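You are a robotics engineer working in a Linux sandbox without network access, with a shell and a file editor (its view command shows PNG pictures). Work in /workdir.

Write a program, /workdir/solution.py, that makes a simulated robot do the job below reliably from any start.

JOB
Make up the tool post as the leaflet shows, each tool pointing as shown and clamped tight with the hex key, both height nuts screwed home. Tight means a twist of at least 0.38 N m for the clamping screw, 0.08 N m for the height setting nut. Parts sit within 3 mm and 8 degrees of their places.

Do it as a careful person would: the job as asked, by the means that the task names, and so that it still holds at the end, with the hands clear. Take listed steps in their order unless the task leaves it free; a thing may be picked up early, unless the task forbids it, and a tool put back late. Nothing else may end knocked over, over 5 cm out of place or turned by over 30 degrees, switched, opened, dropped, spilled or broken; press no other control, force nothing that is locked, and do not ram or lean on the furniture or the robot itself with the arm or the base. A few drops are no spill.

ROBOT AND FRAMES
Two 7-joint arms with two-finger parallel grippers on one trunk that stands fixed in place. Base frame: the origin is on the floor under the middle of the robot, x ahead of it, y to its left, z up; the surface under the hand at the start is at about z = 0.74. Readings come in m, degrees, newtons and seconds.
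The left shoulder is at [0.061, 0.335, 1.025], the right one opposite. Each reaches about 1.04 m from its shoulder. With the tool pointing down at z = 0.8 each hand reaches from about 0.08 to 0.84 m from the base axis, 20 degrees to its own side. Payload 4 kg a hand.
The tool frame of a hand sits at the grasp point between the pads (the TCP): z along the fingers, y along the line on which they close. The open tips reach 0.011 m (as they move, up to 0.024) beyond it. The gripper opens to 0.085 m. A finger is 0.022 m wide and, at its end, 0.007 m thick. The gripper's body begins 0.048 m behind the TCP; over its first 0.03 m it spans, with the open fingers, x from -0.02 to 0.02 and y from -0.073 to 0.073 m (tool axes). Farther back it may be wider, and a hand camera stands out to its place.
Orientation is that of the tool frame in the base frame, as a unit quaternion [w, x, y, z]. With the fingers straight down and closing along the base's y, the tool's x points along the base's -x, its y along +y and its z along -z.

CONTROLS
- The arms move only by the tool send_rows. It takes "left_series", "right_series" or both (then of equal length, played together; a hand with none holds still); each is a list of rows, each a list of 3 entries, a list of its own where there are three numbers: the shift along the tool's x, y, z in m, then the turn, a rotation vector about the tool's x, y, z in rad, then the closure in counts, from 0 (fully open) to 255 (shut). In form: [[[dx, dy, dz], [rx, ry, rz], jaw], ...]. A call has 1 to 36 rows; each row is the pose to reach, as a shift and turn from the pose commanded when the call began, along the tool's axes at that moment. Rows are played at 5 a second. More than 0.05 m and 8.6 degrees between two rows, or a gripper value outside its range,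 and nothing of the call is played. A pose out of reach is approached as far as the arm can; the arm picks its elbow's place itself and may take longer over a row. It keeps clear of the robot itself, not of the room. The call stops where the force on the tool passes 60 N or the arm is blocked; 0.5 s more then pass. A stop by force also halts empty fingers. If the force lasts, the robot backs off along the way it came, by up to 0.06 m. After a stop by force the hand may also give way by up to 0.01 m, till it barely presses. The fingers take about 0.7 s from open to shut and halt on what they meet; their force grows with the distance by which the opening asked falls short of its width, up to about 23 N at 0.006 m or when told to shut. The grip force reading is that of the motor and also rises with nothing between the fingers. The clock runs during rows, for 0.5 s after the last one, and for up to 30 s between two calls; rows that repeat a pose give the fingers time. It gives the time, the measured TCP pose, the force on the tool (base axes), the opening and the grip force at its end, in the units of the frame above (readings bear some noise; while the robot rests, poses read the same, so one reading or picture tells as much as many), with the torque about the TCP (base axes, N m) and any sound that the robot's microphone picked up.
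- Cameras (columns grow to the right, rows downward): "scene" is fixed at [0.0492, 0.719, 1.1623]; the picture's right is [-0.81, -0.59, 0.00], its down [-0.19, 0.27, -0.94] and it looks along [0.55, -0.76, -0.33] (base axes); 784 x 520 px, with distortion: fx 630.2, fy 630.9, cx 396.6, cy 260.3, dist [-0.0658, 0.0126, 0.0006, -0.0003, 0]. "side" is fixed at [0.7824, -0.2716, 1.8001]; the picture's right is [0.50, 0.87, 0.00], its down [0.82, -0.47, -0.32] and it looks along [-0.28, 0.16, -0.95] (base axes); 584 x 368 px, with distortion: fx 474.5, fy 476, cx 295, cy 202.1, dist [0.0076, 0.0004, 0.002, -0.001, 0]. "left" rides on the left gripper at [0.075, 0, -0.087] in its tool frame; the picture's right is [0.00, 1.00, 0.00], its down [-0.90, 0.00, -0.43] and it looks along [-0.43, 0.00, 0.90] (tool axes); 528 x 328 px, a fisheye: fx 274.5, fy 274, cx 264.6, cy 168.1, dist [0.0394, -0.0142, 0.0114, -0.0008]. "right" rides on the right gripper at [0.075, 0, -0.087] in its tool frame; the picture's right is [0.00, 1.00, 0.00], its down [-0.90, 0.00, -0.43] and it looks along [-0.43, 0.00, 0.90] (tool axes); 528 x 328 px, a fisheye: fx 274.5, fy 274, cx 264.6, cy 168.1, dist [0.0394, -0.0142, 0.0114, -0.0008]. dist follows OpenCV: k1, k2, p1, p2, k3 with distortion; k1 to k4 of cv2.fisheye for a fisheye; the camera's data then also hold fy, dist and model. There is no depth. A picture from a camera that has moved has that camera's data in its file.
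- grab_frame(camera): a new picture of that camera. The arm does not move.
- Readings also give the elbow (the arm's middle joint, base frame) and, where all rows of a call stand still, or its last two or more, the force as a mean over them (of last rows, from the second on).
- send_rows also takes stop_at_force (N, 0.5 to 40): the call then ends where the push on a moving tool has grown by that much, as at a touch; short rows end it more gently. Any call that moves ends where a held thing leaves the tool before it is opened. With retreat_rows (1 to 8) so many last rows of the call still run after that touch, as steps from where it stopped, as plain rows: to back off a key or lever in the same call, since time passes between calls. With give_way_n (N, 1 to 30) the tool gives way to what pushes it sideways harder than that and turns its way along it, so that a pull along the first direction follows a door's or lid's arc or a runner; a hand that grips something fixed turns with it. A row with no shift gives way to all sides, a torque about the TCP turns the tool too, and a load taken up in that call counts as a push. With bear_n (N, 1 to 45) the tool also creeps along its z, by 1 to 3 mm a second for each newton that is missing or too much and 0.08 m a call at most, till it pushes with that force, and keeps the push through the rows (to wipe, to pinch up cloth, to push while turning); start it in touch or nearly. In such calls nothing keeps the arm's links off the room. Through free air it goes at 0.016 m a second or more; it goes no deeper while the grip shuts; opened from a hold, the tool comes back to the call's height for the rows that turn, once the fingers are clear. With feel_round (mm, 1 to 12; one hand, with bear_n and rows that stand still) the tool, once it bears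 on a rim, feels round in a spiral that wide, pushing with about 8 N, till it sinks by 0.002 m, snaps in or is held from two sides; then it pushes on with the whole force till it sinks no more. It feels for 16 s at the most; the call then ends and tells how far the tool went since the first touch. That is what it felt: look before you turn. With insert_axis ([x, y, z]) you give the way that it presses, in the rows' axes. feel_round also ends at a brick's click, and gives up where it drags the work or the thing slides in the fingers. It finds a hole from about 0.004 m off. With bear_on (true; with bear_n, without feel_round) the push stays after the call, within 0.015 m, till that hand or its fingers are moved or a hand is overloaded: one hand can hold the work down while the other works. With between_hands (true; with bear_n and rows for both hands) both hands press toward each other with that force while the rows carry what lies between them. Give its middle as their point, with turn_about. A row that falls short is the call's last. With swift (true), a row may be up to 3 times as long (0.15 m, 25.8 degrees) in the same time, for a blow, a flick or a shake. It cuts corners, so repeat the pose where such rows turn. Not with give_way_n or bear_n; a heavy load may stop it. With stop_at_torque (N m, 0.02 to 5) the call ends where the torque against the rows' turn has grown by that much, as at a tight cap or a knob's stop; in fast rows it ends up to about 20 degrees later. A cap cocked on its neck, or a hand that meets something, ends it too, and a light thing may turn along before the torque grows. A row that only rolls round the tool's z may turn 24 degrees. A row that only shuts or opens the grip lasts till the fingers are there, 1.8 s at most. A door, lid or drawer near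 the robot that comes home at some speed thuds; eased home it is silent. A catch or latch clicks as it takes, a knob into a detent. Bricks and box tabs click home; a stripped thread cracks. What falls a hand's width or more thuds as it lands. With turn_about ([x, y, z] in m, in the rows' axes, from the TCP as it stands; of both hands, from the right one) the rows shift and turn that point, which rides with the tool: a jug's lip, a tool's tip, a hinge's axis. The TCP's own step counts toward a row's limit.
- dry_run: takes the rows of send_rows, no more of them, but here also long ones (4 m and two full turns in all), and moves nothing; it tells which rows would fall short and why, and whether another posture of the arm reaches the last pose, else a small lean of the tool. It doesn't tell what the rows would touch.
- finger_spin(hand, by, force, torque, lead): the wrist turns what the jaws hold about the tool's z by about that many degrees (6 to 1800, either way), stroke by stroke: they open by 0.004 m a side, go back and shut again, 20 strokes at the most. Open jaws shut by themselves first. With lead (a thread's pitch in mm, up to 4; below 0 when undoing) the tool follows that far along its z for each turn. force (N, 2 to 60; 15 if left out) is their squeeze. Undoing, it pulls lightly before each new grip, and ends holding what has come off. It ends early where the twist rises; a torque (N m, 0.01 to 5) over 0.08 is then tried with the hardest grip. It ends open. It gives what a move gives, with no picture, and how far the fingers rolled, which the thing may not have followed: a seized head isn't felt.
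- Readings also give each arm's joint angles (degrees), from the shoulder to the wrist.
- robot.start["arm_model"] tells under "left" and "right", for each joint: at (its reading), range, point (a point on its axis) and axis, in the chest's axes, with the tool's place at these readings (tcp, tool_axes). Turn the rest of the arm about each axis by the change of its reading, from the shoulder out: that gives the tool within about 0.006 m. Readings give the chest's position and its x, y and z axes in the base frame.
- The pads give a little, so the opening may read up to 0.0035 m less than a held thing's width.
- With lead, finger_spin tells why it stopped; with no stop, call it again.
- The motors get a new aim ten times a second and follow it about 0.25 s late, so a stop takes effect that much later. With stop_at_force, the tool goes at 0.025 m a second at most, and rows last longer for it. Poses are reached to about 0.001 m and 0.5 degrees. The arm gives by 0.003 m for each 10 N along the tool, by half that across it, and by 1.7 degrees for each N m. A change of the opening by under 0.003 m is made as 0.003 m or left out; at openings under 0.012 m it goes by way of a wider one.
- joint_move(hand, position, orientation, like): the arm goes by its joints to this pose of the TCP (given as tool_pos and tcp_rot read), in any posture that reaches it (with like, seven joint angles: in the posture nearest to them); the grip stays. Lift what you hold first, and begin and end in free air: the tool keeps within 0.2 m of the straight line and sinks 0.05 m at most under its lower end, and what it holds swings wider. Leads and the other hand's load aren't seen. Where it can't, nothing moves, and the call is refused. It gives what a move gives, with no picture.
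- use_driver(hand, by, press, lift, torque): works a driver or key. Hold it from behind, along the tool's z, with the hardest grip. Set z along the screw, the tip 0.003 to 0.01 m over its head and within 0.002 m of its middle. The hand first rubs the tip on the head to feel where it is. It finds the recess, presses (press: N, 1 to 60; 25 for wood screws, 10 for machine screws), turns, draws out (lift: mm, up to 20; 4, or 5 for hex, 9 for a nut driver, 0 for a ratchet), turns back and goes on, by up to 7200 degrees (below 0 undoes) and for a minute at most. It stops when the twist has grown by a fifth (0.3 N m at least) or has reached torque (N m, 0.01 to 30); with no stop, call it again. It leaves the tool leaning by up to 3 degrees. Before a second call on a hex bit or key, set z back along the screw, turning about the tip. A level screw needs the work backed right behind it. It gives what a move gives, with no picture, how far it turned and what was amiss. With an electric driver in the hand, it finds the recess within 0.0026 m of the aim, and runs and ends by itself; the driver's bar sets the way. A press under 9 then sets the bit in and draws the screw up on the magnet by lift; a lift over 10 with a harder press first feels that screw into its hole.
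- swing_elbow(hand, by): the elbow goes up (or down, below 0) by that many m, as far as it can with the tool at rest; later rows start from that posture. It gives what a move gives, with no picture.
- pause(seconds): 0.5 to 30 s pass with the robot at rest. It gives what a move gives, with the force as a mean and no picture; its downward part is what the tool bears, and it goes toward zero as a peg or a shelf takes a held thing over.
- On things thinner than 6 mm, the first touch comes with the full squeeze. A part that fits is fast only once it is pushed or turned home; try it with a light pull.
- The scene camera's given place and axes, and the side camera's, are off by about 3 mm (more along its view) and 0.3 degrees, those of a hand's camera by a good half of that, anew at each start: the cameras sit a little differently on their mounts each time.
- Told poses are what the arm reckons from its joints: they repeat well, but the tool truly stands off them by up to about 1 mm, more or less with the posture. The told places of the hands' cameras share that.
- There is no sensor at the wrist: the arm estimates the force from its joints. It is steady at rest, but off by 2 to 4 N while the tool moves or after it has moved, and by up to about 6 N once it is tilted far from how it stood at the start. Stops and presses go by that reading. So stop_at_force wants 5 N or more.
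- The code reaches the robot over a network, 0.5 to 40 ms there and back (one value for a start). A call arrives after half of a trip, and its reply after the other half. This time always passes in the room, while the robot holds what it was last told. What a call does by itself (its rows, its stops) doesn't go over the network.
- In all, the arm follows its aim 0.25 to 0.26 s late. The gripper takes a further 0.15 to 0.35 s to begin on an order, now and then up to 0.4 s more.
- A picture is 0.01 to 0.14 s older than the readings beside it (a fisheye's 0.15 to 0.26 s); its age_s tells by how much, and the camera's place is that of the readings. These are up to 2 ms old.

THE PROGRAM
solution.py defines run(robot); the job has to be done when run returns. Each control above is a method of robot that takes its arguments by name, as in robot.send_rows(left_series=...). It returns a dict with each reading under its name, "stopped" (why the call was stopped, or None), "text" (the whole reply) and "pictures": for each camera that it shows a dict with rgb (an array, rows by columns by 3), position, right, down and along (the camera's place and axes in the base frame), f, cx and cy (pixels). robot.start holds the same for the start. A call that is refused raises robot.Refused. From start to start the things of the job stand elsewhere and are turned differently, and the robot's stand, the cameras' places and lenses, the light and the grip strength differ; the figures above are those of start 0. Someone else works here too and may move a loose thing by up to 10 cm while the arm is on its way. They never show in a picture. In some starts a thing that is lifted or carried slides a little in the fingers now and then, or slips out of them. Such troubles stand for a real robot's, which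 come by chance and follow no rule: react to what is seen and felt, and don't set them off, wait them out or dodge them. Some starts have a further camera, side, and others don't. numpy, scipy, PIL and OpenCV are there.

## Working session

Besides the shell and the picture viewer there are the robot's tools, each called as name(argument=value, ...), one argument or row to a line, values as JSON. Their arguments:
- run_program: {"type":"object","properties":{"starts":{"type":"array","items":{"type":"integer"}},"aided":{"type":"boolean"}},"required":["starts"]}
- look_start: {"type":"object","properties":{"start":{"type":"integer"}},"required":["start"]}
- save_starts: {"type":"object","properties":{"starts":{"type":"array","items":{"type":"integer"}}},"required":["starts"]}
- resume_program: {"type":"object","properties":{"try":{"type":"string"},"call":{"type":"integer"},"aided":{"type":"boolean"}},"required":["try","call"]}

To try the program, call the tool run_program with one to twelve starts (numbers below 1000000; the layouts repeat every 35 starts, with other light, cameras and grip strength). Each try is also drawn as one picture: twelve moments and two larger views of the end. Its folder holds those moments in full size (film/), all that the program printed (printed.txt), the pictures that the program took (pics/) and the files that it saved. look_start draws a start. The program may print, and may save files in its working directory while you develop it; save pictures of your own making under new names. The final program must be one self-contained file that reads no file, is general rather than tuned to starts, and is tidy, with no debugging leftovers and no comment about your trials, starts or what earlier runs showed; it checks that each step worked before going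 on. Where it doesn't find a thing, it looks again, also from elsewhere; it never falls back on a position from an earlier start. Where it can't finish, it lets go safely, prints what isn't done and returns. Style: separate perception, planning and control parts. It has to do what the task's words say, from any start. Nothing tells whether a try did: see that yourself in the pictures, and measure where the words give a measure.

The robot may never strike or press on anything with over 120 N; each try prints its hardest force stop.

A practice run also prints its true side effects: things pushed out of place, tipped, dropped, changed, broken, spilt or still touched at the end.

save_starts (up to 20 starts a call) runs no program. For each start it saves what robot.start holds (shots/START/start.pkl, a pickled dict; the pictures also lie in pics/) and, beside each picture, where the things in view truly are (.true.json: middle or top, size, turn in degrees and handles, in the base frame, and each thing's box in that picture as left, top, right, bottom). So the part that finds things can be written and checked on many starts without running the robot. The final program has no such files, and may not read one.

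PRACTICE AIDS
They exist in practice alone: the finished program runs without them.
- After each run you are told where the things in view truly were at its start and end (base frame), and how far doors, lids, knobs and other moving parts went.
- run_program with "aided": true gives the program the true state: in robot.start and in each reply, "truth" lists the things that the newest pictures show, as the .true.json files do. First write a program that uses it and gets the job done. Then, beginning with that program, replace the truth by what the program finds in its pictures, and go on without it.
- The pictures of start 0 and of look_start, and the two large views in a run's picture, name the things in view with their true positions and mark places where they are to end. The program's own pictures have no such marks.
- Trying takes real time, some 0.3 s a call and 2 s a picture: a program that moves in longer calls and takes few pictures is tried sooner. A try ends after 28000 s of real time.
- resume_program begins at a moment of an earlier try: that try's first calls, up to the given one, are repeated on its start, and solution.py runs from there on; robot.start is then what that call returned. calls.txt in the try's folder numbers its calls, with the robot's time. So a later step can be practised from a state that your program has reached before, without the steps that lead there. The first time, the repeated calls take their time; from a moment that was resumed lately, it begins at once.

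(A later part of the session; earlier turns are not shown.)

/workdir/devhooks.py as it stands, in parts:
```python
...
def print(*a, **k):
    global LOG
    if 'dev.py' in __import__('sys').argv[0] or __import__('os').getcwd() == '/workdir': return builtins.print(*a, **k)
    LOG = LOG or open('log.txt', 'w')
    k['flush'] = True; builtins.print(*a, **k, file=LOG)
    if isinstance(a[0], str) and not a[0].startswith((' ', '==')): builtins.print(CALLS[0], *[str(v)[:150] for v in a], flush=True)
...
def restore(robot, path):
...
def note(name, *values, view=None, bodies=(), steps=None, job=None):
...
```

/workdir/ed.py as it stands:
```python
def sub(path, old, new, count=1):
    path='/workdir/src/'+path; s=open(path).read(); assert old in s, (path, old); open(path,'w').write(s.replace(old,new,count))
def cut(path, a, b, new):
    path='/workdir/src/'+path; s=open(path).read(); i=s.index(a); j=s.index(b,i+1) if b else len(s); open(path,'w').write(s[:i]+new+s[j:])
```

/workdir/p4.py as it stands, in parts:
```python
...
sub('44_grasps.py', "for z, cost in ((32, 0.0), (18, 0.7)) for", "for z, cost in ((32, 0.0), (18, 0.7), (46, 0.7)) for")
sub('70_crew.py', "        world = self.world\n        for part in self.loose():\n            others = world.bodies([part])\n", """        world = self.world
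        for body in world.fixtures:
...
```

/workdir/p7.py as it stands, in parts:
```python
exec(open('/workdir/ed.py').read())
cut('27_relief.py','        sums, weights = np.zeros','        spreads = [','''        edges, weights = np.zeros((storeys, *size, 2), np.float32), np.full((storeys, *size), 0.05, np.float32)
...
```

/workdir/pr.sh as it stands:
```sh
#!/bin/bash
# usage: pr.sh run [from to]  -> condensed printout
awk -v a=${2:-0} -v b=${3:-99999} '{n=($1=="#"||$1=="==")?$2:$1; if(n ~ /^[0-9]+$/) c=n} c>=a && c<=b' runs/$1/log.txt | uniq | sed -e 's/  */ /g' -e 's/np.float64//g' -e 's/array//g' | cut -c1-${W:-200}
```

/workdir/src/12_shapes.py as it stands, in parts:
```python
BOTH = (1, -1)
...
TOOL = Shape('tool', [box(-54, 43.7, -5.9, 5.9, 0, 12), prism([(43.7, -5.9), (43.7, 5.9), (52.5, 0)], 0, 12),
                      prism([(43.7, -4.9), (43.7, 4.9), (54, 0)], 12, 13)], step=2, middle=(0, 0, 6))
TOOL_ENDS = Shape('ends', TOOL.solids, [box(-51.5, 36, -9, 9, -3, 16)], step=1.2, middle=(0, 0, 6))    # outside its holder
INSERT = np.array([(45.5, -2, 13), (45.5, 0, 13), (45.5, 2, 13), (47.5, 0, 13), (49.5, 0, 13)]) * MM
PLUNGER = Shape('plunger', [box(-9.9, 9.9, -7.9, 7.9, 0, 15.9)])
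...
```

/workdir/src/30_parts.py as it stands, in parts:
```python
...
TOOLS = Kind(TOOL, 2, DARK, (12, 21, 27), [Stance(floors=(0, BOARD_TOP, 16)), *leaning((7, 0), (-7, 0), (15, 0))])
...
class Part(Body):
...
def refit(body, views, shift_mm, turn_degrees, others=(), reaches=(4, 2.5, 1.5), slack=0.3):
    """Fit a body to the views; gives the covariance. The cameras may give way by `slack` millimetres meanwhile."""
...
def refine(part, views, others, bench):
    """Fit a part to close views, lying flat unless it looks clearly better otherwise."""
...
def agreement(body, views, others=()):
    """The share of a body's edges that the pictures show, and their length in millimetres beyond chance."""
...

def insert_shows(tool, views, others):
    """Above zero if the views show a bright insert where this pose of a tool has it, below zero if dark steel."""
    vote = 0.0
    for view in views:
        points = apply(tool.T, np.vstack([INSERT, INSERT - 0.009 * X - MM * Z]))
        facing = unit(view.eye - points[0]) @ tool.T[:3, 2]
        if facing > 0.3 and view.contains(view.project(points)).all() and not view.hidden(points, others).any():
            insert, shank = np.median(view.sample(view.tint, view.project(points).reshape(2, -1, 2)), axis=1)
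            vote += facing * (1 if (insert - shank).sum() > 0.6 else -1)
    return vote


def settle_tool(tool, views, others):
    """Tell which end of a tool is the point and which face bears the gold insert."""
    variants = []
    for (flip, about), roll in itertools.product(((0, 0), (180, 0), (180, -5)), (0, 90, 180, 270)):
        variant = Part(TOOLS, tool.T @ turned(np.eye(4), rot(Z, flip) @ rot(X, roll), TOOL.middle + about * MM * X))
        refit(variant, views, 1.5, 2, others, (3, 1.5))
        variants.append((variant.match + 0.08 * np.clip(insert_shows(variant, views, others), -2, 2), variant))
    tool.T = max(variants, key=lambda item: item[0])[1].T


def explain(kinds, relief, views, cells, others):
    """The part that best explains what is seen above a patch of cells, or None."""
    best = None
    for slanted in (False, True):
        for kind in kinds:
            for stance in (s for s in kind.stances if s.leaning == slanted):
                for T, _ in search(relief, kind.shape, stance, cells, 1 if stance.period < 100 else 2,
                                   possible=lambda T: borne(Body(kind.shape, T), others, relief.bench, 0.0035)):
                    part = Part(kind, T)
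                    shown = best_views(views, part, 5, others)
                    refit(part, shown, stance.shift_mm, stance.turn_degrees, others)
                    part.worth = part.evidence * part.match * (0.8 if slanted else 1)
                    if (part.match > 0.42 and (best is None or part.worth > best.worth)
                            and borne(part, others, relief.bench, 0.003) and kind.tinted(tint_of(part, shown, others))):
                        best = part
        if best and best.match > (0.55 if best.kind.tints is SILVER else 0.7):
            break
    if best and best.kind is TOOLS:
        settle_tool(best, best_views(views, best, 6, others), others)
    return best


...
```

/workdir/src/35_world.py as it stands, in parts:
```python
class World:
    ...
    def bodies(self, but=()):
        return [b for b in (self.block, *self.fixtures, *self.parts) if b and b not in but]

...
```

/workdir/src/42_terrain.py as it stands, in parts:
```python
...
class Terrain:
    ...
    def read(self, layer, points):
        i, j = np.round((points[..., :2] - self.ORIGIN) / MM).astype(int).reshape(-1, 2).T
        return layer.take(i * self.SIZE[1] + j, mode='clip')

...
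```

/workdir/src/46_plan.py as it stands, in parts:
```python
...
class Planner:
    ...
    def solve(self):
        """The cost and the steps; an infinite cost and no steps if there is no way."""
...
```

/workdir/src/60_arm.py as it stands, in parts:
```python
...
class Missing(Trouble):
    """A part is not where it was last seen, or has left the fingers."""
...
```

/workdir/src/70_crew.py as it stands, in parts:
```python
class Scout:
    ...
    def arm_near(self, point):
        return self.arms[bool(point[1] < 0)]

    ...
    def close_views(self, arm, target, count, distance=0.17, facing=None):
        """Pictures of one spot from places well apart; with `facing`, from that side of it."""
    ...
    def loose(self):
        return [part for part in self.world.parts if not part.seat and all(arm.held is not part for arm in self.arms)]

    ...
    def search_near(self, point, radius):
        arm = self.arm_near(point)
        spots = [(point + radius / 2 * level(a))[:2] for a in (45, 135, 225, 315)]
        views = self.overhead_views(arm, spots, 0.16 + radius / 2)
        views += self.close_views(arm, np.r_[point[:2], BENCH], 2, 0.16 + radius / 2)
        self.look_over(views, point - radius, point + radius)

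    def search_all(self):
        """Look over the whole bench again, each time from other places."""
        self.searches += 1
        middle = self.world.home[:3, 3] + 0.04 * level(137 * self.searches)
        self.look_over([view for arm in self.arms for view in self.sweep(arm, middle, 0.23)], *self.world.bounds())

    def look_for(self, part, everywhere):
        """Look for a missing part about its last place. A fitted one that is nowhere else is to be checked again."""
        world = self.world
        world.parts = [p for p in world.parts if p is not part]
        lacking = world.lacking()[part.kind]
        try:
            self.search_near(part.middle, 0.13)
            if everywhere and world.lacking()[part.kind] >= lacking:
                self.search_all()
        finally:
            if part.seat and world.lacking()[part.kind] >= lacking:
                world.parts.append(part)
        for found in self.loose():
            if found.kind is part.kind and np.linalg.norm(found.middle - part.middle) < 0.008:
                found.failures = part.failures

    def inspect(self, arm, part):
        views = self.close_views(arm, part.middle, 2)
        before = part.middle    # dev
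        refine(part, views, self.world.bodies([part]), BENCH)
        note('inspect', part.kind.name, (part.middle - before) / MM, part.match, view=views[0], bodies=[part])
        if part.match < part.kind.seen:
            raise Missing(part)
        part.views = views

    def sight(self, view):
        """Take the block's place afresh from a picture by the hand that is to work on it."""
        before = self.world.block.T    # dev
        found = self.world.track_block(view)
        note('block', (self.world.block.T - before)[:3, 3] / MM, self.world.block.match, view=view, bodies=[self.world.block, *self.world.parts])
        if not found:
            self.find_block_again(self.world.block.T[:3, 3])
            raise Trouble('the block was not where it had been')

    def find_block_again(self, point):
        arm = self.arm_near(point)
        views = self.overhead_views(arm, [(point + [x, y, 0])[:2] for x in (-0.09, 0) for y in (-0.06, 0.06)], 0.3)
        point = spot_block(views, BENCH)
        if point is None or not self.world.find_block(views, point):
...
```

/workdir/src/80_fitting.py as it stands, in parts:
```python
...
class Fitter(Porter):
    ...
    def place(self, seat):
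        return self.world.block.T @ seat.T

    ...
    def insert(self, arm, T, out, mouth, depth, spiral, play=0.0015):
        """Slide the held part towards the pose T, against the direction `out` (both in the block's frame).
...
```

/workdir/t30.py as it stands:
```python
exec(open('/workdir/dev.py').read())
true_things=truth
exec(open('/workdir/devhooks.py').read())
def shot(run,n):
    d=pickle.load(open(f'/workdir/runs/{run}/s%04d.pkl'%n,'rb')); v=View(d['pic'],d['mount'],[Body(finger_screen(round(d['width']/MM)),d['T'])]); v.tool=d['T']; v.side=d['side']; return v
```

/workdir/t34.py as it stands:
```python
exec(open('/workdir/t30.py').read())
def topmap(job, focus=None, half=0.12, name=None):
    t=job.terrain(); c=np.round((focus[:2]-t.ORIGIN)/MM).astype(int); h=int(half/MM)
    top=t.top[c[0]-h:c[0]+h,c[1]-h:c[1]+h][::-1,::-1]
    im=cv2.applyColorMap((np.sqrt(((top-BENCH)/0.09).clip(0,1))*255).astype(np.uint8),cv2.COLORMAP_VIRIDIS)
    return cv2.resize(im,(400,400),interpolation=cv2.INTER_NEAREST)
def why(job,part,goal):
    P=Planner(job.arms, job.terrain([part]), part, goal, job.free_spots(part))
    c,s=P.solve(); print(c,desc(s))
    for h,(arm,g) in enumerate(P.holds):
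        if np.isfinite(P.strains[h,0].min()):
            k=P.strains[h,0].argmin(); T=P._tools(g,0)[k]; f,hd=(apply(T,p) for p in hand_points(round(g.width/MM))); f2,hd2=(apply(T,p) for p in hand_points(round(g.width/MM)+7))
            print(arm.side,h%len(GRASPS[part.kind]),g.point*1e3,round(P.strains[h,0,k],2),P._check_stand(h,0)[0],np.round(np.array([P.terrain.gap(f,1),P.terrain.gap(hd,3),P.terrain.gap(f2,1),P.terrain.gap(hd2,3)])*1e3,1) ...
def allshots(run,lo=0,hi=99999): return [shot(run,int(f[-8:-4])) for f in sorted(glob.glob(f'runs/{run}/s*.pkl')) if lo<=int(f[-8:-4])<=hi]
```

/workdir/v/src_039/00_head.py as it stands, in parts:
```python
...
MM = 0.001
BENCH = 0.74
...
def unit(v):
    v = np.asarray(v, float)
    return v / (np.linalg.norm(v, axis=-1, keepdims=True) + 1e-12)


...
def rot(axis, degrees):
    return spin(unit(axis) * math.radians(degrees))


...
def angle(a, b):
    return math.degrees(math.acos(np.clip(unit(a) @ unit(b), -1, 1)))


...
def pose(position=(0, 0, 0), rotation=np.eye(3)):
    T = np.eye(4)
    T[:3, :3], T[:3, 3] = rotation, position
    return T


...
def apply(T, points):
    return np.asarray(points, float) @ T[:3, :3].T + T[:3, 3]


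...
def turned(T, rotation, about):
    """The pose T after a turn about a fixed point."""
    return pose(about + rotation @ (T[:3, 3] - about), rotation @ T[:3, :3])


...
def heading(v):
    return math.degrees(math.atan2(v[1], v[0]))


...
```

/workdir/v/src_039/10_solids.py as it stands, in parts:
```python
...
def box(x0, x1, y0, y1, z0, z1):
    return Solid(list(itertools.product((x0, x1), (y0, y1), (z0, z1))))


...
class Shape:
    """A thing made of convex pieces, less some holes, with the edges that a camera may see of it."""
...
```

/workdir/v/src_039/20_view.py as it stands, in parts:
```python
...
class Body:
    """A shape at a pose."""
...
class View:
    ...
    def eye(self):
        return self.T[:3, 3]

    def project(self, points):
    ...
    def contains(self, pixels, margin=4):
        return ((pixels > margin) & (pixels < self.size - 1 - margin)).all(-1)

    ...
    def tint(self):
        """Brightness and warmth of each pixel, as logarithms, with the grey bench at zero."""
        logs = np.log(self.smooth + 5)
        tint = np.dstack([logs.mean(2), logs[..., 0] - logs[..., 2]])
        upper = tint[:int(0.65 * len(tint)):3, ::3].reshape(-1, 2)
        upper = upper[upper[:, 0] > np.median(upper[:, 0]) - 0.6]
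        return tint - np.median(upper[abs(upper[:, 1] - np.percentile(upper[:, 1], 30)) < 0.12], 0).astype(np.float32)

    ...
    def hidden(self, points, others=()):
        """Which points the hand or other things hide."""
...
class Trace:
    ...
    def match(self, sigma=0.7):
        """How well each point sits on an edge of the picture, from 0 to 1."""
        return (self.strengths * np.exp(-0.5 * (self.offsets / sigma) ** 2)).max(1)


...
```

```bash
cd /workdir; python3 - <<'E'
exec(open('/workdir/ed.py').read())
cut('src/30_parts.py','def settle_tool','def explain','''def settle_tool(tool, views, others):
    """Tell which end of a tool is the point and which face bears the gold insert."""
    variants = []
    for flip, roll in itertools.product((0, 180), (0, 90, 180, 270)):
        T = tool.T @ turned(np.eye(4), rot(Z, flip) @ rot(X, roll), TOOL.middle)
        slid = [Body(TOOL_TIPS, T @ pose(x * MM * X)) for x in np.arange(-12, 13, 1.5)]
        variant = Part(TOOLS, max(slid, key=lambda tips: agreement(tips, views[:3], others)[0]).T)
        refit(variant, views, 1.5, 2, others, (3, 1.5))
        worth = variant.match + agreement(Body(TOOL_TIPS, variant.T), views, others)[0]
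        variants.append((worth + 0.2 * np.clip(insert_shows(variant, views, others), -1.5, 1.5), variant))
    print([round(v[0],2) for v in variants])    # dev
    tool.T = max(variants, key=lambda item: item[0])[1].T


''')
sub('src/12_shapes.py',"INSERT = np","TOOL_TIPS = Shape('tips', TOOL.solids, [box(-50, 41, -9, 9, -3, 16)], step=1.2, middle=(0, 0, 6))\nINSERT = np")
E
cat ed.py; cat dev.py | head -30
cat > t47.py <<'E'
exec(open('/workdir/t34.py').read())
import re
cases=[]
for f in sorted(glob.glob('runs/041_start*/log.txt')):
    for l in open(f):
        m=re.match(r'\s*(\d+) inspect tool .*\] ([\d.]+) TRUE .* yaw (\S+) (\S+) tilt (\S+) (\S+)',l)
        if m and float(m[2])>0.5: cases.append((f.split('/')[1],int(m[1]),*map(float,m.groups()[2:])))
for run,n,tyaw,yaw,ttilt,tilt in cases[int(sys.argv[1])::int(sys.argv[2])]:
    st=max(f for f in glob.glob(f'runs/{run}/c*.state') if int(f[-10:-6])<=n)
    job=restore(None,st[5:-6]); vs=allshots(run,n-12,n)[-2:]
    A=sum(np.eye(3)-np.outer(v.T[:3,2],v.T[:3,2]) for v in vs); b=sum((np.eye(3)-np.outer(v.T[:3,2],v.T[:3,2]))@v.eye for v in vs)
    mid=np.linalg.solve(A,b)
    others=[b for b in job.world.bodies() if not(getattr(b,'kind',0) is TOOLS)]
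    best=None
    for pitch in ((0,) if ttilt in(0,) or ttilt>60 else (ttilt,-ttilt)):
      for dz in (0,-0.002,0.002):
        p=Part(TOOLS,pose(mid+dz*Z,rot(Z,yaw)@rot(Y,pitch))@pose(-TOOL.middle)); refit(p,vs,3,4,others,(8,6,4,2.5,1.5))
        if not best or p.match>best.match: best=p
    p=best; t=time.process_time(); settle_tool(p,vs,others); refine(p,vs,others,BENCH)
    print(run,n,'true',tyaw,ttilt,'old',yaw,tilt,'new',round(heading(p.T[:3,0])),round(angle(p.T[:3,2],Z)),round(p.match,2),'shows',round(insert_shows(p,vs,others),2),'t',round(time.process_time()-t,1),flush=True)
E
for i in 0 1 2; do python3 t47.py $i 3 > v/o$i.txt 2>&1 & done; wait; cat v/o[012].txt | sed 's/np.float64//g'
```

```text
def sub(path, old, new, count=1):
    path='/workdir/src/'+path; s=open(path).read(); assert old in s, (path, old); open(path,'w').write(s.replace(old,new,count))
def cut(path, a, b, new):
    path='/workdir/src/'+path; s=open(path).read(); i=s.index(a); j=s.index(b,i+1) if b else len(s); open(path,'w').write(s[:i]+new+s[j:])
import pickle,sys,glob,json,time,inspect
from mont import mont
for f in sorted(glob.glob('/workdir/src/[0-9]*.py')): exec(compile(open(f).read(),f,'exec'))
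np.set_printoptions(precision=4,suppress=True,linewidth=160)
def q2R(q): return Rotation.from_quat([q[1], q[2], q[3], q[0]]).as_matrix()
def V(f,mount=np.eye(4)): return View(pickle.load(open(f,'rb'))['pic'],mount)
def rect(v,o,ex,ey,xr,yr,ppm=6,gamma=0.6,grid=10):
    xs=np.arange(xr[0]*ppm,xr[1]*ppm)/ppm; ys=np.arange(yr[1]*ppm,yr[0]*ppm,-1)/ppm
    P=np.array(o)+xs[None,:,None]*1e-3*np.array(ex)+ys[:,None,None]*1e-3*np.array(ey)
    uv=v.project(P).astype(np.float32)
    im=cv2.remap(v.rgb[:,:,::-1].copy(),uv[...,0],uv[...,1],cv2.INTER_CUBIC)
    im=(255*(im/255.)**gamma).astype(np.uint8); g=im.copy()
    for x in range(-300,300,grid):
        if xr[0]<=x<xr[1]:
            c=int((x-xr[0])*ppm); g[:,c]=(0,0,255) if x==0 else (0,255,0); cv2.putText(im,str(x),(c+1,im.shape[0]-3),0,0.35,(0,0,255),1)
        if yr[0]<x<=yr[1]:
            c=int((yr[1]-x)*ppm); g[c]=(0,0,255) if x==0 else (0,255,0); cv2.putText(im,str(x),(1,c-2),0,0.35,(0,0,255),1)
    return cv2.addWeighted(im,0.75,g,0.25,0)
def overlay(v,bodies,size=400,focus=None,gamma=0.7,pad=1.25,half=None):
    focus=bodies[0] if focus is None else focus
    uv=v.project(apply(focus.T,focus.shape.corners)); c=(uv.min(0)+uv.max(0))/2; h=half or max((uv.max(0)-uv.min(0)).max()/2*pad,20)
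    s=size/2/h; M=np.array([[s,0,size/2-s*c[0]],[0,s,size/2-s*c[1]]])
    im=cv2.warpAffine(v.rgb[:,:,::-1].copy(),M,(size,size),flags=cv2.INTER_CUBIC); im=(255*(im/255.)**gamma).astype(np.uint8)
    for b in bodies:
        t=Trace(b,v,2,[o for o in bodies if o is not b]); m=t.match()
        for p,k in zip(t.pixels,m): cv2.circle(im,tuple(np.round((s*(p-c)+size/2)*16).astype(int).tolist()),16,(0,int(255*k),int(255*(1-k))),-1,cv2.LINE_AA,4)
    return im
def truth(i):
    T={}
    for f in glob.glob(f'/workdir/shots/{i%35}/pics/*.true.json'):
041_start1 427 true -91.0 9.0 old 179.0 9.0 new 179 9 0.75 shows 1.49 t 0.2
041_start2 270 true -121.0 0.0 old 149.0 0.2 new 149 0 0.74 shows 1.61 t 0.3
041_start3 296 true 180.0 0.0 old 90.0 0.0 new 90 0 0.75 shows 1.67 t 0.2
041_start4 303 true 36.0 90.0 old -67.0 177.3 new -67 177 0.82 shows 0.0 t 0.3
041_start4 558 true 90.0 87.0 old -61.0 87.9 new 119 7 0.67 shows 1.68 t 0.3
041_start5 321 true 0.0 0.0 old -90.0 0.2 new -90 0 0.83 shows 1.69 t 0.2
041_start6 346 true 78.0 0.0 old -12.0 0.1 new -12 0 0.75 shows 1.73 t 0.2
041_start7 329 true 21.0 8.0 old -68.0 7.7 new -68 8 0.79 shows 1.64 t 0.2
041_start1 466 true -23.0 0.0 old -113.0 0.1 new -113 0 0.73 shows 1.6 t 0.2
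041_start2 319 true -13.0 0.0 old -103.0 0.1 new -103 0 0.8 shows 1.6 t 0.3
041_start3 335 true -170.0 0.0 old 100.0 0.1 new 100 0 0.75 shows 1.83 t 0.2
041_start4 336 true 65.0 90.0 old 119.0 176.5 new -62 178 0.8 shows 0.0 t 0.1
041_start4 597 true -30.0 0.0 old -120.0 0.2 new -120 0 0.82 shows 1.77 t 0.3
041_start5 364 true -102.0 0.0 old 168.0 0.1 new 168 0 0.77 shows 1.62 t 0.3
041_start6 383 true 91.0 86.0 old -62.0 88.0 new -62 88 0.71 shows 0.0 t 0.2
041_start1 489 true 30.0 0.0 old -60.0 0.0 new -60 0 0.82 shows 1.87 t 0.2
041_start3 254 true 75.0 90.0 old 169.0 89.0 new 169 89 0.79 shows 0.34 t 0.2
041_start4 269 true -159.0 0.0 old 111.0 0.1 new 111 0 0.72 shows 1.66 t 0.3
041_start4 378 true -6.0 90.0 old 120.0 0.0 new 120 180 0.83 shows 0.0 t 0.2
041_start5 297 true -64.0 7.0 old -154.0 6.4 new -154 6 0.72 shows 1.74 t 0.2
041_start5 387 true 0.0 0.0 old -90.0 0.2 new -90 0 0.83 shows 1.7 t 0.3
041_start7 290 true 124.0 0.0 old 34.0 0.1 new 34 0 0.72 shows 1.87 t 0.2Traceback (most recent call last):
  File "<stdin>", line 2, in <module>
  File "<string>", line 4, in cut
FileNotFoundError: [Errno 2] No such file or directory: '/workdir/src/src/30_parts.py'
```

```bash
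cd /workdir; python3 - <<'E'
exec(open('/workdir/ed.py').read())
cut('30_parts.py','def settle_tool','def explain','''def settle_tool(tool, views, others):
    """Tell which end of a tool is the point and which face bears the gold insert."""
    variants = []
    for flip, roll in itertools.product((0, 180), (0, 90, 180, 270)):
        T = tool.T @ turned(np.eye(4), rot(Z, flip) @ rot(X, roll), TOOL.middle)
        slid = [Body(TOOL_TIPS, T @ pose(x * MM * X)) for x in np.arange(-12, 13, 1.5)]
        variant = Part(TOOLS, max(slid, key=lambda tips: agreement(tips, views[:3], others)[0]).T)
        refit(variant, views, 1.5, 2, others, (3, 1.5))
        worth = variant.match + agreement(Body(TOOL_TIPS, variant.T), views, others)[0]
        variants.append((worth + 0.2 * np.clip(insert_shows(variant, views, others), -1.5, 1.5), variant))
    print([round(float(v[0]),2) for v in variants])    # dev
    tool.T = max(variants, key=lambda item: item[0])[1].T


''')
sub('12_shapes.py',"INSERT = np","TOOL_TIPS = Shape('tips', TOOL.solids, [box(-50, 41, -9, 9, -3, 16)], step=1.2, middle=(0, 0, 6))\nINSERT = np")
E
for i in 0 1 2; do python3 t47.py $i 3 > v/o$i.txt 2>&1 & done; wait; cat v/o[012].txt | sed 's/np.float64//g' | paste - - | cut -c1-170
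```

```text
[1.73, 1.24, 1.45, 1.3, 1.04, 1.14, 0.98, 1.02]	041_start1 427 true -91.0 9.0 old 179.0 9.0 new 179 9 0.75 shows 1.49 t 0.7
[1.77, 1.21, 1.51, 1.22, 0.87, 1.14, 1.15, 1.01]	041_start2 270 true -121.0 0.0 old 149.0 0.2 new 149 0 0.74 shows 1.61 t 0.7
[1.68, 1.18, 1.42, 1.15, 0.81, 1.01, 1.11, 1.08]	041_start3 296 true 180.0 0.0 old 90.0 0.0 new 90 0 0.75 shows 1.67 t 0.7
[0.9, 1.18, 1.17, 1.2, 0.79, 1.38, 1.07, 1.21]	041_start4 303 true 36.0 90.0 old -67.0 177.3 new 113 88 0.78 shows 0.0 t 0.5
[0.79, 1.23, 1.07, 1.4, 1.43, 1.14, 1.11, 1.08]	041_start4 558 true 90.0 87.0 old -61.0 87.9 new 119 7 0.67 shows 1.68 t 0.6
[1.92, 1.21, 1.54, 1.21, 0.96, 1.2, 1.26, 1.12]	041_start5 321 true 0.0 0.0 old -90.0 0.2 new -90 0 0.83 shows 1.69 t 0.6
[1.62, 1.15, 1.31, 1.1, 1.08, 1.05, 1.06, 1.13]	041_start6 346 true 78.0 0.0 old -12.0 0.1 new -12 0 0.75 shows 1.73 t 0.6
[1.75, 1.09, 1.32, 0.87, 1.4, 1.15, 1.09, 1.01]	041_start7 329 true 21.0 8.0 old -68.0 7.7 new -68 8 0.79 shows 1.64 t 0.5
[1.78, 1.21, 1.49, 1.13, 0.84, 1.01, 1.03, 1.12]	041_start1 466 true -23.0 0.0 old -113.0 0.1 new -113 0 0.73 shows 1.6 t 0.7
[1.79, 1.18, 1.54, 1.19, 0.85, 1.12, 1.13, 1.01]	041_start2 319 true -13.0 0.0 old -103.0 0.1 new -103 0 0.8 shows 1.6 t 0.7
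[1.63, 1.05, 1.32, 0.97, 1.41, 0.94, 1.0, 1.03]	041_start3 335 true -170.0 0.0 old 100.0 0.1 new 100 0 0.75 shows 1.83 t 0.9
[0.81, 1.44, 1.03, 1.27, 1.24, 1.27, 1.32, 1.27]	041_start4 336 true 65.0 90.0 old 119.0 176.5 new 118 88 0.79 shows 0.0 t 0.5
[1.88, 1.23, 1.58, 1.2, 1.22, 1.19, 1.19, 1.07]	041_start4 597 true -30.0 0.0 old -120.0 0.2 new -120 0 0.82 shows 1.77 t 0.6
[1.76, 1.3, 1.47, 1.13, 0.85, 1.04, 1.12, 1.17]	041_start5 364 true -102.0 0.0 old 168.0 0.1 new 168 0 0.77 shows 1.62 t 0.7
[0.79, 1.18, 1.18, 1.06, 0.74, 0.93, 1.06, 1.05]	041_start6 383 true 91.0 86.0 old -62.0 88.0 new -62 172 0.71 shows 0.0 t 0.6
[1.77, 1.15, 1.42, 1.2, 0.88, 1.23, 1.17, 1.1]	041_start1 489 true 30.0 0.0 old -60.0 0.0 new -60 0 0.82 shows 1.87 t 0.6
[0.96, 1.48, 1.27, 1.35, 0.76, 1.01, 1.07, 1.02]	041_start3 254 true 75.0 90.0 old 169.0 89.0 new 169 89 0.79 shows 0.34 t 0.6
[1.68, 1.21, 1.38, 1.17, 0.81, 1.02, 1.06, 1.1]	041_start4 269 true -159.0 0.0 old 111.0 0.1 new 111 0 0.72 shows 1.66 t 0.6
[1.02, 1.22, 1.33, 1.31, 0.79, 1.07, 1.08, 1.04]	041_start4 378 true -6.0 90.0 old 120.0 0.0 new 120 180 0.83 shows 0.0 t 0.6
[1.47, 1.0, 1.22, 1.0, 1.25, 0.9, 0.98, 0.94]	041_start5 297 true -64.0 7.0 old -154.0 6.4 new -154 6 0.72 shows 1.74 t 0.6
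[1.89, 1.18, 1.51, 1.21, 0.94, 1.14, 1.22, 1.09]	041_start5 387 true 0.0 0.0 old -90.0 0.2 new -90 0 0.83 shows 1.7 t 0.6
[1.68, 1.13, 1.39, 1.17, 0.83, 1.24, 1.06, 1.13]	041_start7 290 true 124.0 0.0 old 34.0 0.1 new 34 0 0.72 shows 1.87 t 0.6
```

```bash
cd /workdir; sed -n 1,116p src/20_view.py | grep -n -i -B1 -A12 "tint" | head -60; cat t44.py; python3 t44.py 041_start4 555 558 374 378; cp v/a.png v/b.png; python3 t44.py 041_start6 380 383; ls runs/041_start4/s055* runs/041_start6/s03[78]*
```

```text
71-    @functools.cached_property
72:    def tint(self):
73-        """Brightness and warmth of each pixel, as logarithms, with the grey bench at zero."""
74-        logs = np.log(self.smooth + 5)
75:        tint = np.dstack([logs.mean(2), logs[..., 0] - logs[..., 2]])
76:        upper = tint[:int(0.65 * len(tint)):3, ::3].reshape(-1, 2)
77-        upper = upper[upper[:, 0] > np.median(upper[:, 0]) - 0.6]
78:        return tint - np.median(upper[abs(upper[:, 1] - np.percentile(upper[:, 1], 30)) < 0.12], 0).astype(np.float32)
79-
80-    def sample(self, image, pixels):
81-        p = np.asarray(pixels, np.float32)
82-        return cv2.remap(image, p[..., 0], p[..., 1], cv2.INTER_LINEAR, borderMode=cv2.BORDER_REPLICATE)
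83-
84-    def discount(self, bodies, areas=()):
85-        """Mark known bodies (of a flat slab the edges alone) and areas, given by their corners, as telling nothing new."""
86-        self.fresh[:] = 1
87-        rims = [(corners, True) for corners in areas]
88-        for body in bodies:
89-            slab = body.shape in SLABS
90-            if slab:
exec(open('/workdir/t34.py').read())
run=sys.argv[1]; ns=list(map(int,sys.argv[2:])); ims=[]
have=sorted(int(f[-8:-4]) for f in glob.glob(f'runs/{run}/s*.pkl'))
for n in ns:
    n=min(have,key=lambda h:abs(h-n)); im=shot(run,n).rgb[:,:,::-1].copy(); im=(255*(im/255.)**0.75).astype(np.uint8); cv2.putText(im,str(n),(3,14),0,0.5,(0,255,255),1); ims.append(im)
while len(ims)%3: ims.append(ims[0]*0)
cv2.imwrite('v/a.png',np.vstack([np.hstack(ims[i:i+3]) for i in range(0,len(ims),3)]))
runs/041_start4/s0551.pkl
runs/041_start4/s0554.pkl
runs/041_start4/s0558.pkl
runs/041_start6/s0376.pkl
runs/041_start6/s0379.pkl
runs/041_start6/s0383.pkl
runs/041_start6/s0387.pkl
```

```bash
cd /workdir; cat > t48.py <<'E'
exec(open('/workdir/t34.py').read())
ims=[]
for run,n in (('041_start4',554),('041_start4',558),('041_start4',374),('041_start4',378),('041_start6',379),('041_start6',383),('041_start3',254),('041_start4',269)):
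    v=shot(run,n); im=v.rgb[:,:,::-1].copy(); t=v.tint
    logs=np.log(v.smooth+5); yel=logs[...,1]-logs[...,2]; red=logs[...,0]-logs[...,1]
    w=cv2.applyColorMap((t[...,1].clip(0,1.2)/1.2*255).astype(np.uint8),cv2.COLORMAP_JET)
    ims.append(np.vstack([im[20:300,64:464],w[20:300,64:464]]))
cv2.imwrite('v/a.png',np.vstack([np.hstack(ims[:4]),np.hstack(ims[4:])]))
E
python3 t48.py
```

```text
(no output)
```

View /workdir/v/a.png

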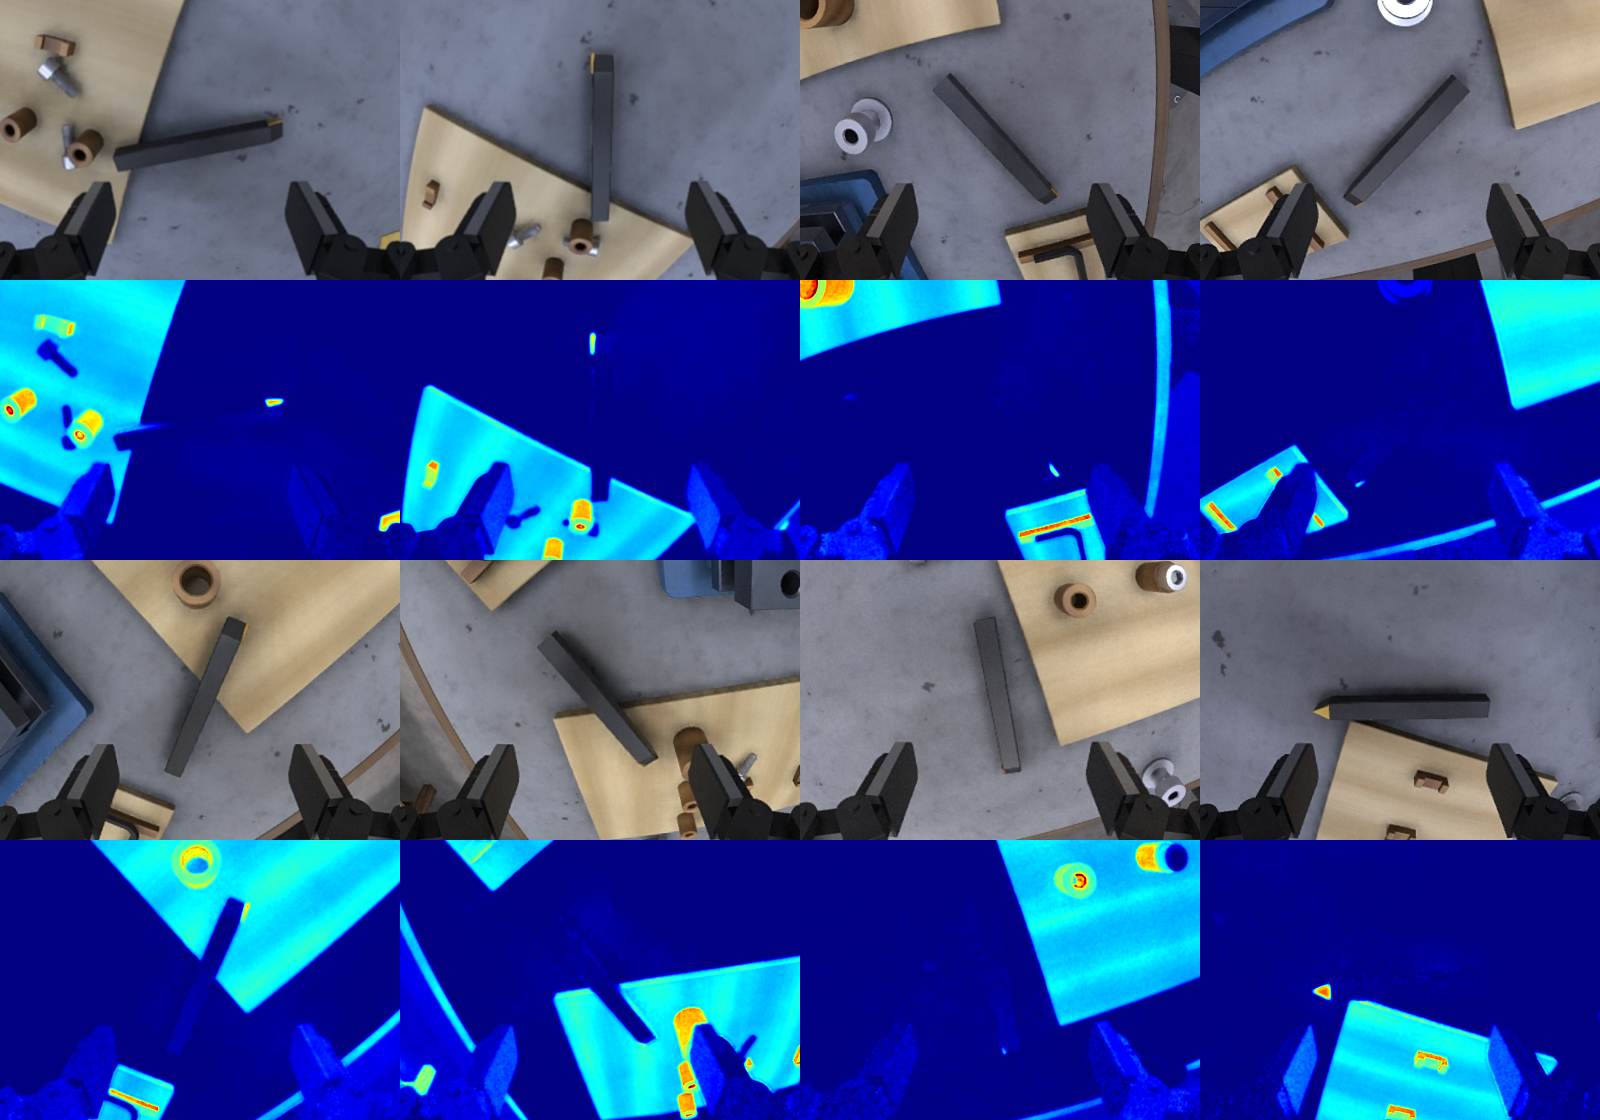

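```bash
cd /workdir; sed -n 20,70p src/20_view.py; python3 - <<'E'
exec(open('/workdir/ed.py').read())
cut('30_parts.py','def insert_shows','def settle_tool','''def insert_shows(tool, views, others):
    """Above zero if the views show a golden spot where this pose of a tool has its insert, below zero if they don't."""
    vote = 0.0
    for view in views:
        points = apply(tool.T, INSERT)
        points = points[view.contains(view.project(points))]
        points = points[~view.hidden(points, [tool, *others])]
        if len(points) > 2:
            gold = view.sample(view.warm_spots, view.project(points)[None])[0]
            vote += len(points) / len(INSERT) * (2 * np.clip(gold / 0.25, 0, 1).mean() - 1)
    return vote


''')
sub('20_view.py','''    def sample(self''','''    @functools.cached_property
    def warm_spots(self):
        """By how much small spots are warmer than what lies round them."""
        return cv2.dilate(cv2.morphologyEx(self.tint[..., 1], cv2.MORPH_TOPHAT, np.ones((17, 17))), np.ones((2, 2)))

    def sample(self''')
sub('12_shapes.py',"INSERT = np.array([(45.5, -2, 13), (45.5, 0, 13), (45.5, 2, 13), (47.5, 0, 13), (49.5, 0, 13)]) * MM",
"INSERT = np.array([(x, side * 0.45 * (54 - x), 13) for x in (45.5, 47.5, 49.5, 51.5) for side in (0, 1, -1)]) * MM")
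sub('30_parts.py',"0.2 * np.clip(insert_shows(variant, views, others), -1.5, 1.5)","0.3 * np.clip(insert_shows(variant, views, others), -1.5, 1.5)")
E
for i in 0 1 2; do python3 t47.py $i 3 > v/o$i.txt 2>&1 & done; wait; cat v/o[012].txt | sed 's/np.float64//g' | paste - - | cut -c1-170
```

```text
        return self.shape.hides(apply(back, points), apply(back, eye))


class View:
    """One picture with its camera. `mount` corrects the told pose of the camera, in the camera's own frame."""

    def __init__(self, picture, mount=np.eye(4), screens=()):
        self.rgb = np.asarray(picture['rgb'])
        self.size = np.array(self.rgb.shape[1::-1])
        self.told = pose(picture['position'], frame(picture['along'], picture['down']))
        self.T = self.told @ mount
        self.focal = np.array([picture['f'], picture.get('fy', picture['f'])], float)
        self.centre = np.array([picture['cx'], picture['cy']], float)
        self.dist = np.array(picture.get('dist', np.zeros(5)), float)
        self.fisheye = picture.get('model') == 'fisheye'
        self.screens = list(screens)
        self.fresh = np.ones(self.rgb.shape[:2], np.float32)     # 0 where an edge belongs to something known
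        self.smooth = cv2.GaussianBlur(self.rgb.astype(np.float32), (0, 0), 0.7)
        grain = np.linalg.norm(np.diff(self.smooth, axis=1), axis=2) / np.sqrt(self.smooth[:, 1:].mean(2) + 20)
        self.faint = max(2.0 * float(np.median(grain)), 0.2)     # the contrast at which an edge counts half

    @property
    def eye(self):
        return self.T[:3, 3]

    def project(self, points):
        c = (np.asarray(points, float) - self.eye) @ self.T[:3, :3]
        k = self.dist
        if self.fisheye:
            r = np.hypot(c[..., 0], c[..., 1]) + 1e-12
            t = np.minimum(np.arctan2(r, c[..., 2]), 1.5)
            t2 = t * t
            xy = c[..., :2] * (t * (1 + t2 * (k[0] + t2 * (k[1] + t2 * (k[2] + t2 * k[3])))) / r)[..., None]
        else:
            depth = np.maximum(c[..., 2], 1e-3)
            x, y = np.clip(c[..., 0] / depth, -1.3, 1.3), np.clip(c[..., 1] / depth, -1.3, 1.3)
            r2 = x * x + y * y
            g = 1 + r2 * (k[0] + r2 * (k[1] + r2 * k[4]))
            xy = np.stack([x * g + 2 * k[2] * x * y + k[3] * (r2 + 2 * x * x),
                           y * g + k[2] * (r2 + 2 * y * y) + 2 * k[3] * x * y], -1)
        return xy * self.focal + self.centre

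    def linearise(self, points):
        """Pixels of the points, and their change with a move of the points (... x 2 x 3)."""
        pixels = self.project(points)
        moved = self.project(np.asarray(points)[..., None, :] + 1e-5 * np.eye(3))
        return pixels, np.swapaxes(moved - pixels[..., None, :], -1, -2) / 1e-5

    def contains(self, pixels, margin=4):
        return ((pixels > margin) & (pixels < self.size - 1 - margin)).all(-1)

[1.88, 1.34, 1.45, 0.99, 0.6, 0.71, 0.98, 0.84]	041_start1 427 true -91.0 9.0 old 179.0 9.0 new 179 9 0.75 shows 2.0 t 0.5
[1.92, 1.04, 1.51, 0.93, 0.72, 0.7, 1.15, 0.66]	041_start2 270 true -121.0 0.0 old 149.0 0.2 new 149 0 0.74 shows 2.0 t 0.5
[1.83, 0.66, 1.42, 1.16, 0.66, 0.84, 1.11, 0.55]	041_start3 296 true 180.0 0.0 old 90.0 0.0 new 90 0 0.75 shows 2.0 t 0.5
[0.75, 0.84, 1.17, 0.94, 0.69, 1.78, 1.07, 0.89]	041_start4 303 true 36.0 90.0 old -67.0 177.3 new 113 88 0.78 shows 1.33 t 0.5
[0.66, 1.06, 1.07, 1.77, 0.68, 0.75, 1.11, 0.92]	041_start4 558 true 90.0 87.0 old -61.0 87.9 new -61 88 0.71 shows 2.0 t 0.5
[2.07, 1.32, 1.54, 0.68, 0.81, 0.68, 1.26, 0.94]	041_start5 321 true 0.0 0.0 old -90.0 0.2 new -90 0 0.83 shows 2.0 t 0.8
[1.77, 0.61, 1.31, 1.11, 0.64, 0.87, 1.0, 0.58]	041_start6 346 true 78.0 0.0 old -12.0 0.1 new -12 0 0.75 shows 2.0 t 0.7
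[1.9, 1.27, 1.32, 0.57, 0.65, 0.55, 1.09, 0.81]	041_start7 329 true 21.0 8.0 old -68.0 7.7 new -68 8 0.79 shows 2.0 t 0.7
[1.93, 0.87, 1.49, 0.98, 0.69, 0.63, 0.96, 0.64]	041_start1 466 true -23.0 0.0 old -113.0 0.1 new -113 0 0.73 shows 2.0 t 0.6
[1.94, 1.01, 1.54, 0.97, 0.7, 0.7, 1.13, 0.65]	041_start2 319 true -13.0 0.0 old -103.0 0.1 new -103 0 0.8 shows 2.0 t 0.5
[1.54, 0.53, 1.32, 0.83, 0.66, 0.78, 1.0, 0.53]	041_start3 335 true -170.0 0.0 old 100.0 0.1 new 100 0 0.75 shows 0.74 t 0.5
[0.69, 1.84, 1.03, 1.11, 0.86, 1.18, 1.32, 0.99]	041_start4 336 true 65.0 90.0 old 119.0 176.5 new 118 88 0.79 shows 1.33 t 0.4
[2.03, 1.23, 1.58, 0.68, 0.8, 0.67, 1.19, 0.92]	041_start4 597 true -30.0 0.0 old -120.0 0.2 new -120 0 0.82 shows 2.0 t 0.5
[1.91, 0.89, 1.47, 1.08, 0.7, 0.89, 1.12, 0.73]	041_start5 364 true -102.0 0.0 old 168.0 0.1 new 168 0 0.77 shows 2.0 t 0.7
[0.64, 1.25, 1.18, 0.61, 0.59, 0.48, 1.06, 0.89]	041_start6 383 true 91.0 86.0 old -62.0 88.0 new -62 88 0.71 shows 0.22 t 0.5
[1.92, 1.17, 1.42, 0.75, 0.73, 0.8, 1.17, 0.94]	041_start1 489 true 30.0 0.0 old -60.0 0.0 new -60 0 0.82 shows 2.0 t 0.5
[0.85, 1.77, 1.27, 1.01, 0.61, 0.66, 1.07, 0.8]	041_start3 254 true 75.0 90.0 old 169.0 89.0 new 169 89 0.79 shows 1.22 t 0.5
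[1.83, 0.68, 1.38, 1.25, 0.66, 0.85, 1.06, 0.57]	041_start4 269 true -159.0 0.0 old 111.0 0.1 new 111 0 0.72 shows 2.0 t 0.5
[1.04, 0.88, 1.33, 1.68, 0.64, 0.73, 1.08, 0.68]	041_start4 378 true -6.0 90.0 old 120.0 0.0 new 120 91 0.76 shows 1.25 t 0.5
[1.62, 0.59, 1.17, 0.88, 0.5, 0.84, 0.98, 0.74]	041_start5 297 true -64.0 7.0 old -154.0 6.4 new -154 6 0.72 shows 1.95 t 0.5
[2.04, 1.3, 1.51, 0.68, 0.79, 0.62, 1.22, 0.91]	041_start5 387 true 0.0 0.0 old -90.0 0.2 new -90 0 0.83 shows 2.0 t 0.7
[1.83, 0.96, 1.39, 0.73, 0.68, 0.81, 1.06, 0.76]	041_start7 290 true 124.0 0.0 old 34.0 0.1 new 34 0 0.72 shows 2.0 t 0.7
```

```bash
cd /workdir; python3 - <<'E'
exec(open('/workdir/ed.py').read())
sub('30_parts.py',"    print([round(float(v[0]),2) for v in variants])    # dev\n","")
cut('70_crew.py','    def look_for','    def sight','''    def look_for(self, part, everywhere):
        """Look for a missing part about its last place. A fitted one that is nowhere else is to be checked again."""
        world = self.world
        known = [p for p in world.parts if p is not part]
        world.parts = list(known)

        def finds():
            return [p for p in self.loose() if p.kind is part.kind and p not in known]

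        try:
            self.search_near(part.middle, 0.13)
            if everywhere and not finds():
                self.search_all()
            for found in finds():
                if np.linalg.norm(found.middle - part.middle) < 0.008:
                    found.failures = part.failures
                if part.seat:
                    self.inspect(self.arm_near(found.middle), found)
        finally:
            if part.seat and not any(found.views for found in finds()):
                world.parts = [p for p in world.parts if p not in finds()] + [part]

    def inspect(self, arm, part):
        """Fit a part to close views; a tool whose insert does not show in them is looked at from both sides too."""
        views, others = self.close_views(arm, part.middle, 2), self.world.bodies([part])
        before = part.middle    # dev
        refine(part, views, others, BENCH)
        if part.kind is TOOLS and part.match > TOOLS.seen and insert_shows(part, views, others) < 0.7:
            across = unit(np.cross(part.T[:3, 0], Z))
            views += [view for sign in BOTH for view in self.close_views(arm, part.middle, 1, facing=sign * across)]
            settle_tool(part, views, others)
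            refine(part, views, others, BENCH)
        note('inspect', part.kind.name, (part.middle - before) / MM, part.match, view=views[0], bodies=[part])
        if part.match < part.kind.seen:
            raise Missing(part)
        part.views = views

''')
E
for s in 5 6; do W=170 ./pr.sh 041_start$s | awk '/fit the left spindle 0/,/fit the left holder 0/' | grep -v ' block '; grep VERDICT runs/041_start$s/log.txt | cut -c1-300; done
```

```text
== 175 fit the left spindle 0 t 274.6 wall 363 cpu 73
 175 plan spindle 0.03 pick l g0 tilt0 | place l g0 tilt0
 183 inspect spindle [-0.57 0.48 -0.17] 0.7 TRUE [-0.18 -0.51 0.34] yaw -90.0 29 tilt 0 0.0 
 183 plan spindle 0.03 pick l g0 tilt0 | place l g0 tilt0
 187 hover [0.25 0.3 0.02] 0.62 TRUE [-0.44 -0.79 0.33] yaw -90.0 89 tilt 0 0.1 
 189 took 14.0 13.9 38.9 
 191 slid? 0.6 0.62 
 191 gauge [-0.24 -0.42 -0.1 ] [-0.06 0.8 -0.07] 0.6 TRUE [-0.57 -0.73 0.32] yaw -90.0 89 tilt 0 0.9 
 191 plan spindle 0.01 place l g0 tilt0
 195 slid? 0.59 0.6 
 195 gauge [0.95 0.49 0.2 ] [-0.32 0.31 -0.03] 0.59 TRUE [0.08 0.26 0.13] yaw -30.0 150 tilt 1 0.3 
 197 insert [ 0.1 20.65 49.8 ] -0.2 
 202 examine [-0.21 0.11 0.07] 0.66 TRUE [-0.03 -0.28 0.65] yaw -30.0 150 tilt 0 0.3 
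== 202 fit the right spindle 0 t 317.3 wall 391 cpu 76
 202 plan spindle 0.03 pick r g0 tilt0 | place r g0 tilt0
 211 inspect spindle [ 0.37 -0.23 0.12] 0.69 TRUE [-0.95 -0.35 0.36] yaw 125.0 5 tilt 0 0.0 
 211 plan spindle 0.02 pick r g0 tilt0 | place r g0 tilt0
 214 hover [ 0.16 -0.32 -0.02] 0.64 TRUE [-1.14 -0.05 0.38] yaw 125.0 -115 tilt 0 0.1 
 216 took 14.0 13.9 38.7 
 218 slid? 0.63 0.63 
 218 gauge [-0.13 0.54 -0.06] [ 0.91 0.35 -0.34] 0.63 TRUE [-0.63 0.15 0.21] yaw 125.0 -115 tilt 1 0.8 
 218 plan spindle 0.01 place r g0 tilt0
 222 gauge [ 0.13 -0.53 0.01] [-0.61 0.61 -0.16] 0.67 TRUE [-0.12 -0.15 0.32] yaw 29.0 150 tilt 0 0.9 
 224 insert [ 0.1 -21.14 49.29] -0.71 
 229 examine [ 0.95 -0.7 0.32] 0.8 TRUE [-1.45 -0.03 0.39] yaw 29.0 149 tilt 0 1.2 
== 229 fit the left holder 0 t 358.1 wall 420 cpu 79
VERDICT ['right spindle [ 0.4 -0.  -0.1] turn 7 tilt 0', 'left nut [105.4  54.5 -77.3] turn 0 tilt 0', 'right nut [105.4 166.5 -77.3] turn 0 tilt 0'] wall 1933
== 228 fit the left spindle 0 t 355.4 wall 441 cpu 98
 228 plan spindle 0.1 pick r g2 tilt20 | place r g2 tilt20
 235 inspect spindle [-1.5 -1.21 -0.14] 0.63 TRUE [0.18 0.35 0.3 ] yaw -90.0 -32 tilt 0 0.0 
 235 plan spindle 0.1 pick r g2 tilt19 | place r g2 tilt20
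 239 hover [ 0.06 1.19 -0.03] 0.84 TRUE [ 0.11 -0.89 0.33] yaw -90.0 -150 tilt 0 0.1 
 241 took 13.9 13.9 39.3 
 243 slid? 0.56 0.57 
 243 gauge [ 0.15 -0.62 0.06] [-0.18 0.31 -0.15] 0.56 TRUE [ 0.22 -0.91 0.33] yaw -91.0 -150 tilt 0 0.5 
 243 plan spindle 0.01 place r g2 tilt20
 247 slid? 0.5 0.53 
 247 gauge [0.24 0.77 0.12] [ 0.27 -0.17 0.25] 0.5 TRUE [ 0.27 -0.7 -0.31] yaw -31.0 -91 tilt 1 0.6 
 249 insert [-0.14 21.01 49.36] -0.64 
 254 examine [-0.67 -0.09 0.95] 0.73 TRUE [-0.05 -1.23 -0.51] yaw -31.0 -91 tilt 0 1.5 
== 254 fit the right spindle 0 t 395.2 wall 466 cpu 102
 254 plan spindle 0.1 pick r g3 tilt20 | place r g3 tilt20
 260 inspect spindle [ 0.25 -0.55 -0.27] 0.61 TRUE [ 0.64 -1.15 0.35] yaw 31.0 30 tilt 0 0.0 
 260 plan spindle 0.1 pick r g3 tilt20 | place r g3 tilt20
 264 hover [ 0.37 -0.06 0.04] 0.73 TRUE [ 0.3 -1.07 0.31] yaw 31.0 -89 tilt 0 0.1 
 266 took 13.9 13.9 40.0 
 268 gauge [-0.47 -0.14 -0.02] [-0.64 -0. 0.2 ] 0.73 TRUE [-0.42 -1.51 0.64] yaw 31.0 -89 tilt 1 0.6 
 268 plan spindle 0.01 place r g3 tilt20
 272 slid? 0.62 0.62 
 272 gauge [ 0.28 -0.13 -0.02] [-0.05 0.23 -0.06] 0.62 TRUE [ 0.03 -1.02 0.12] yaw 29.0 -90 tilt 0 0.4 
 274 insert [ 0.11 -20.26 49.45] -0.55 
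 279 examine [0.45 0.4 0.13] 0.77 TRUE [ 0.72 -0.71 0.32] yaw 29.0 -91 tilt 0 0.4 
== 279 fit the left holder 0 t 431.9 wall 490 cpu 105
VERDICT ['left spindle [ 0.2  0.  -0.1] turn 16 tilt 0'] wall 2245
```

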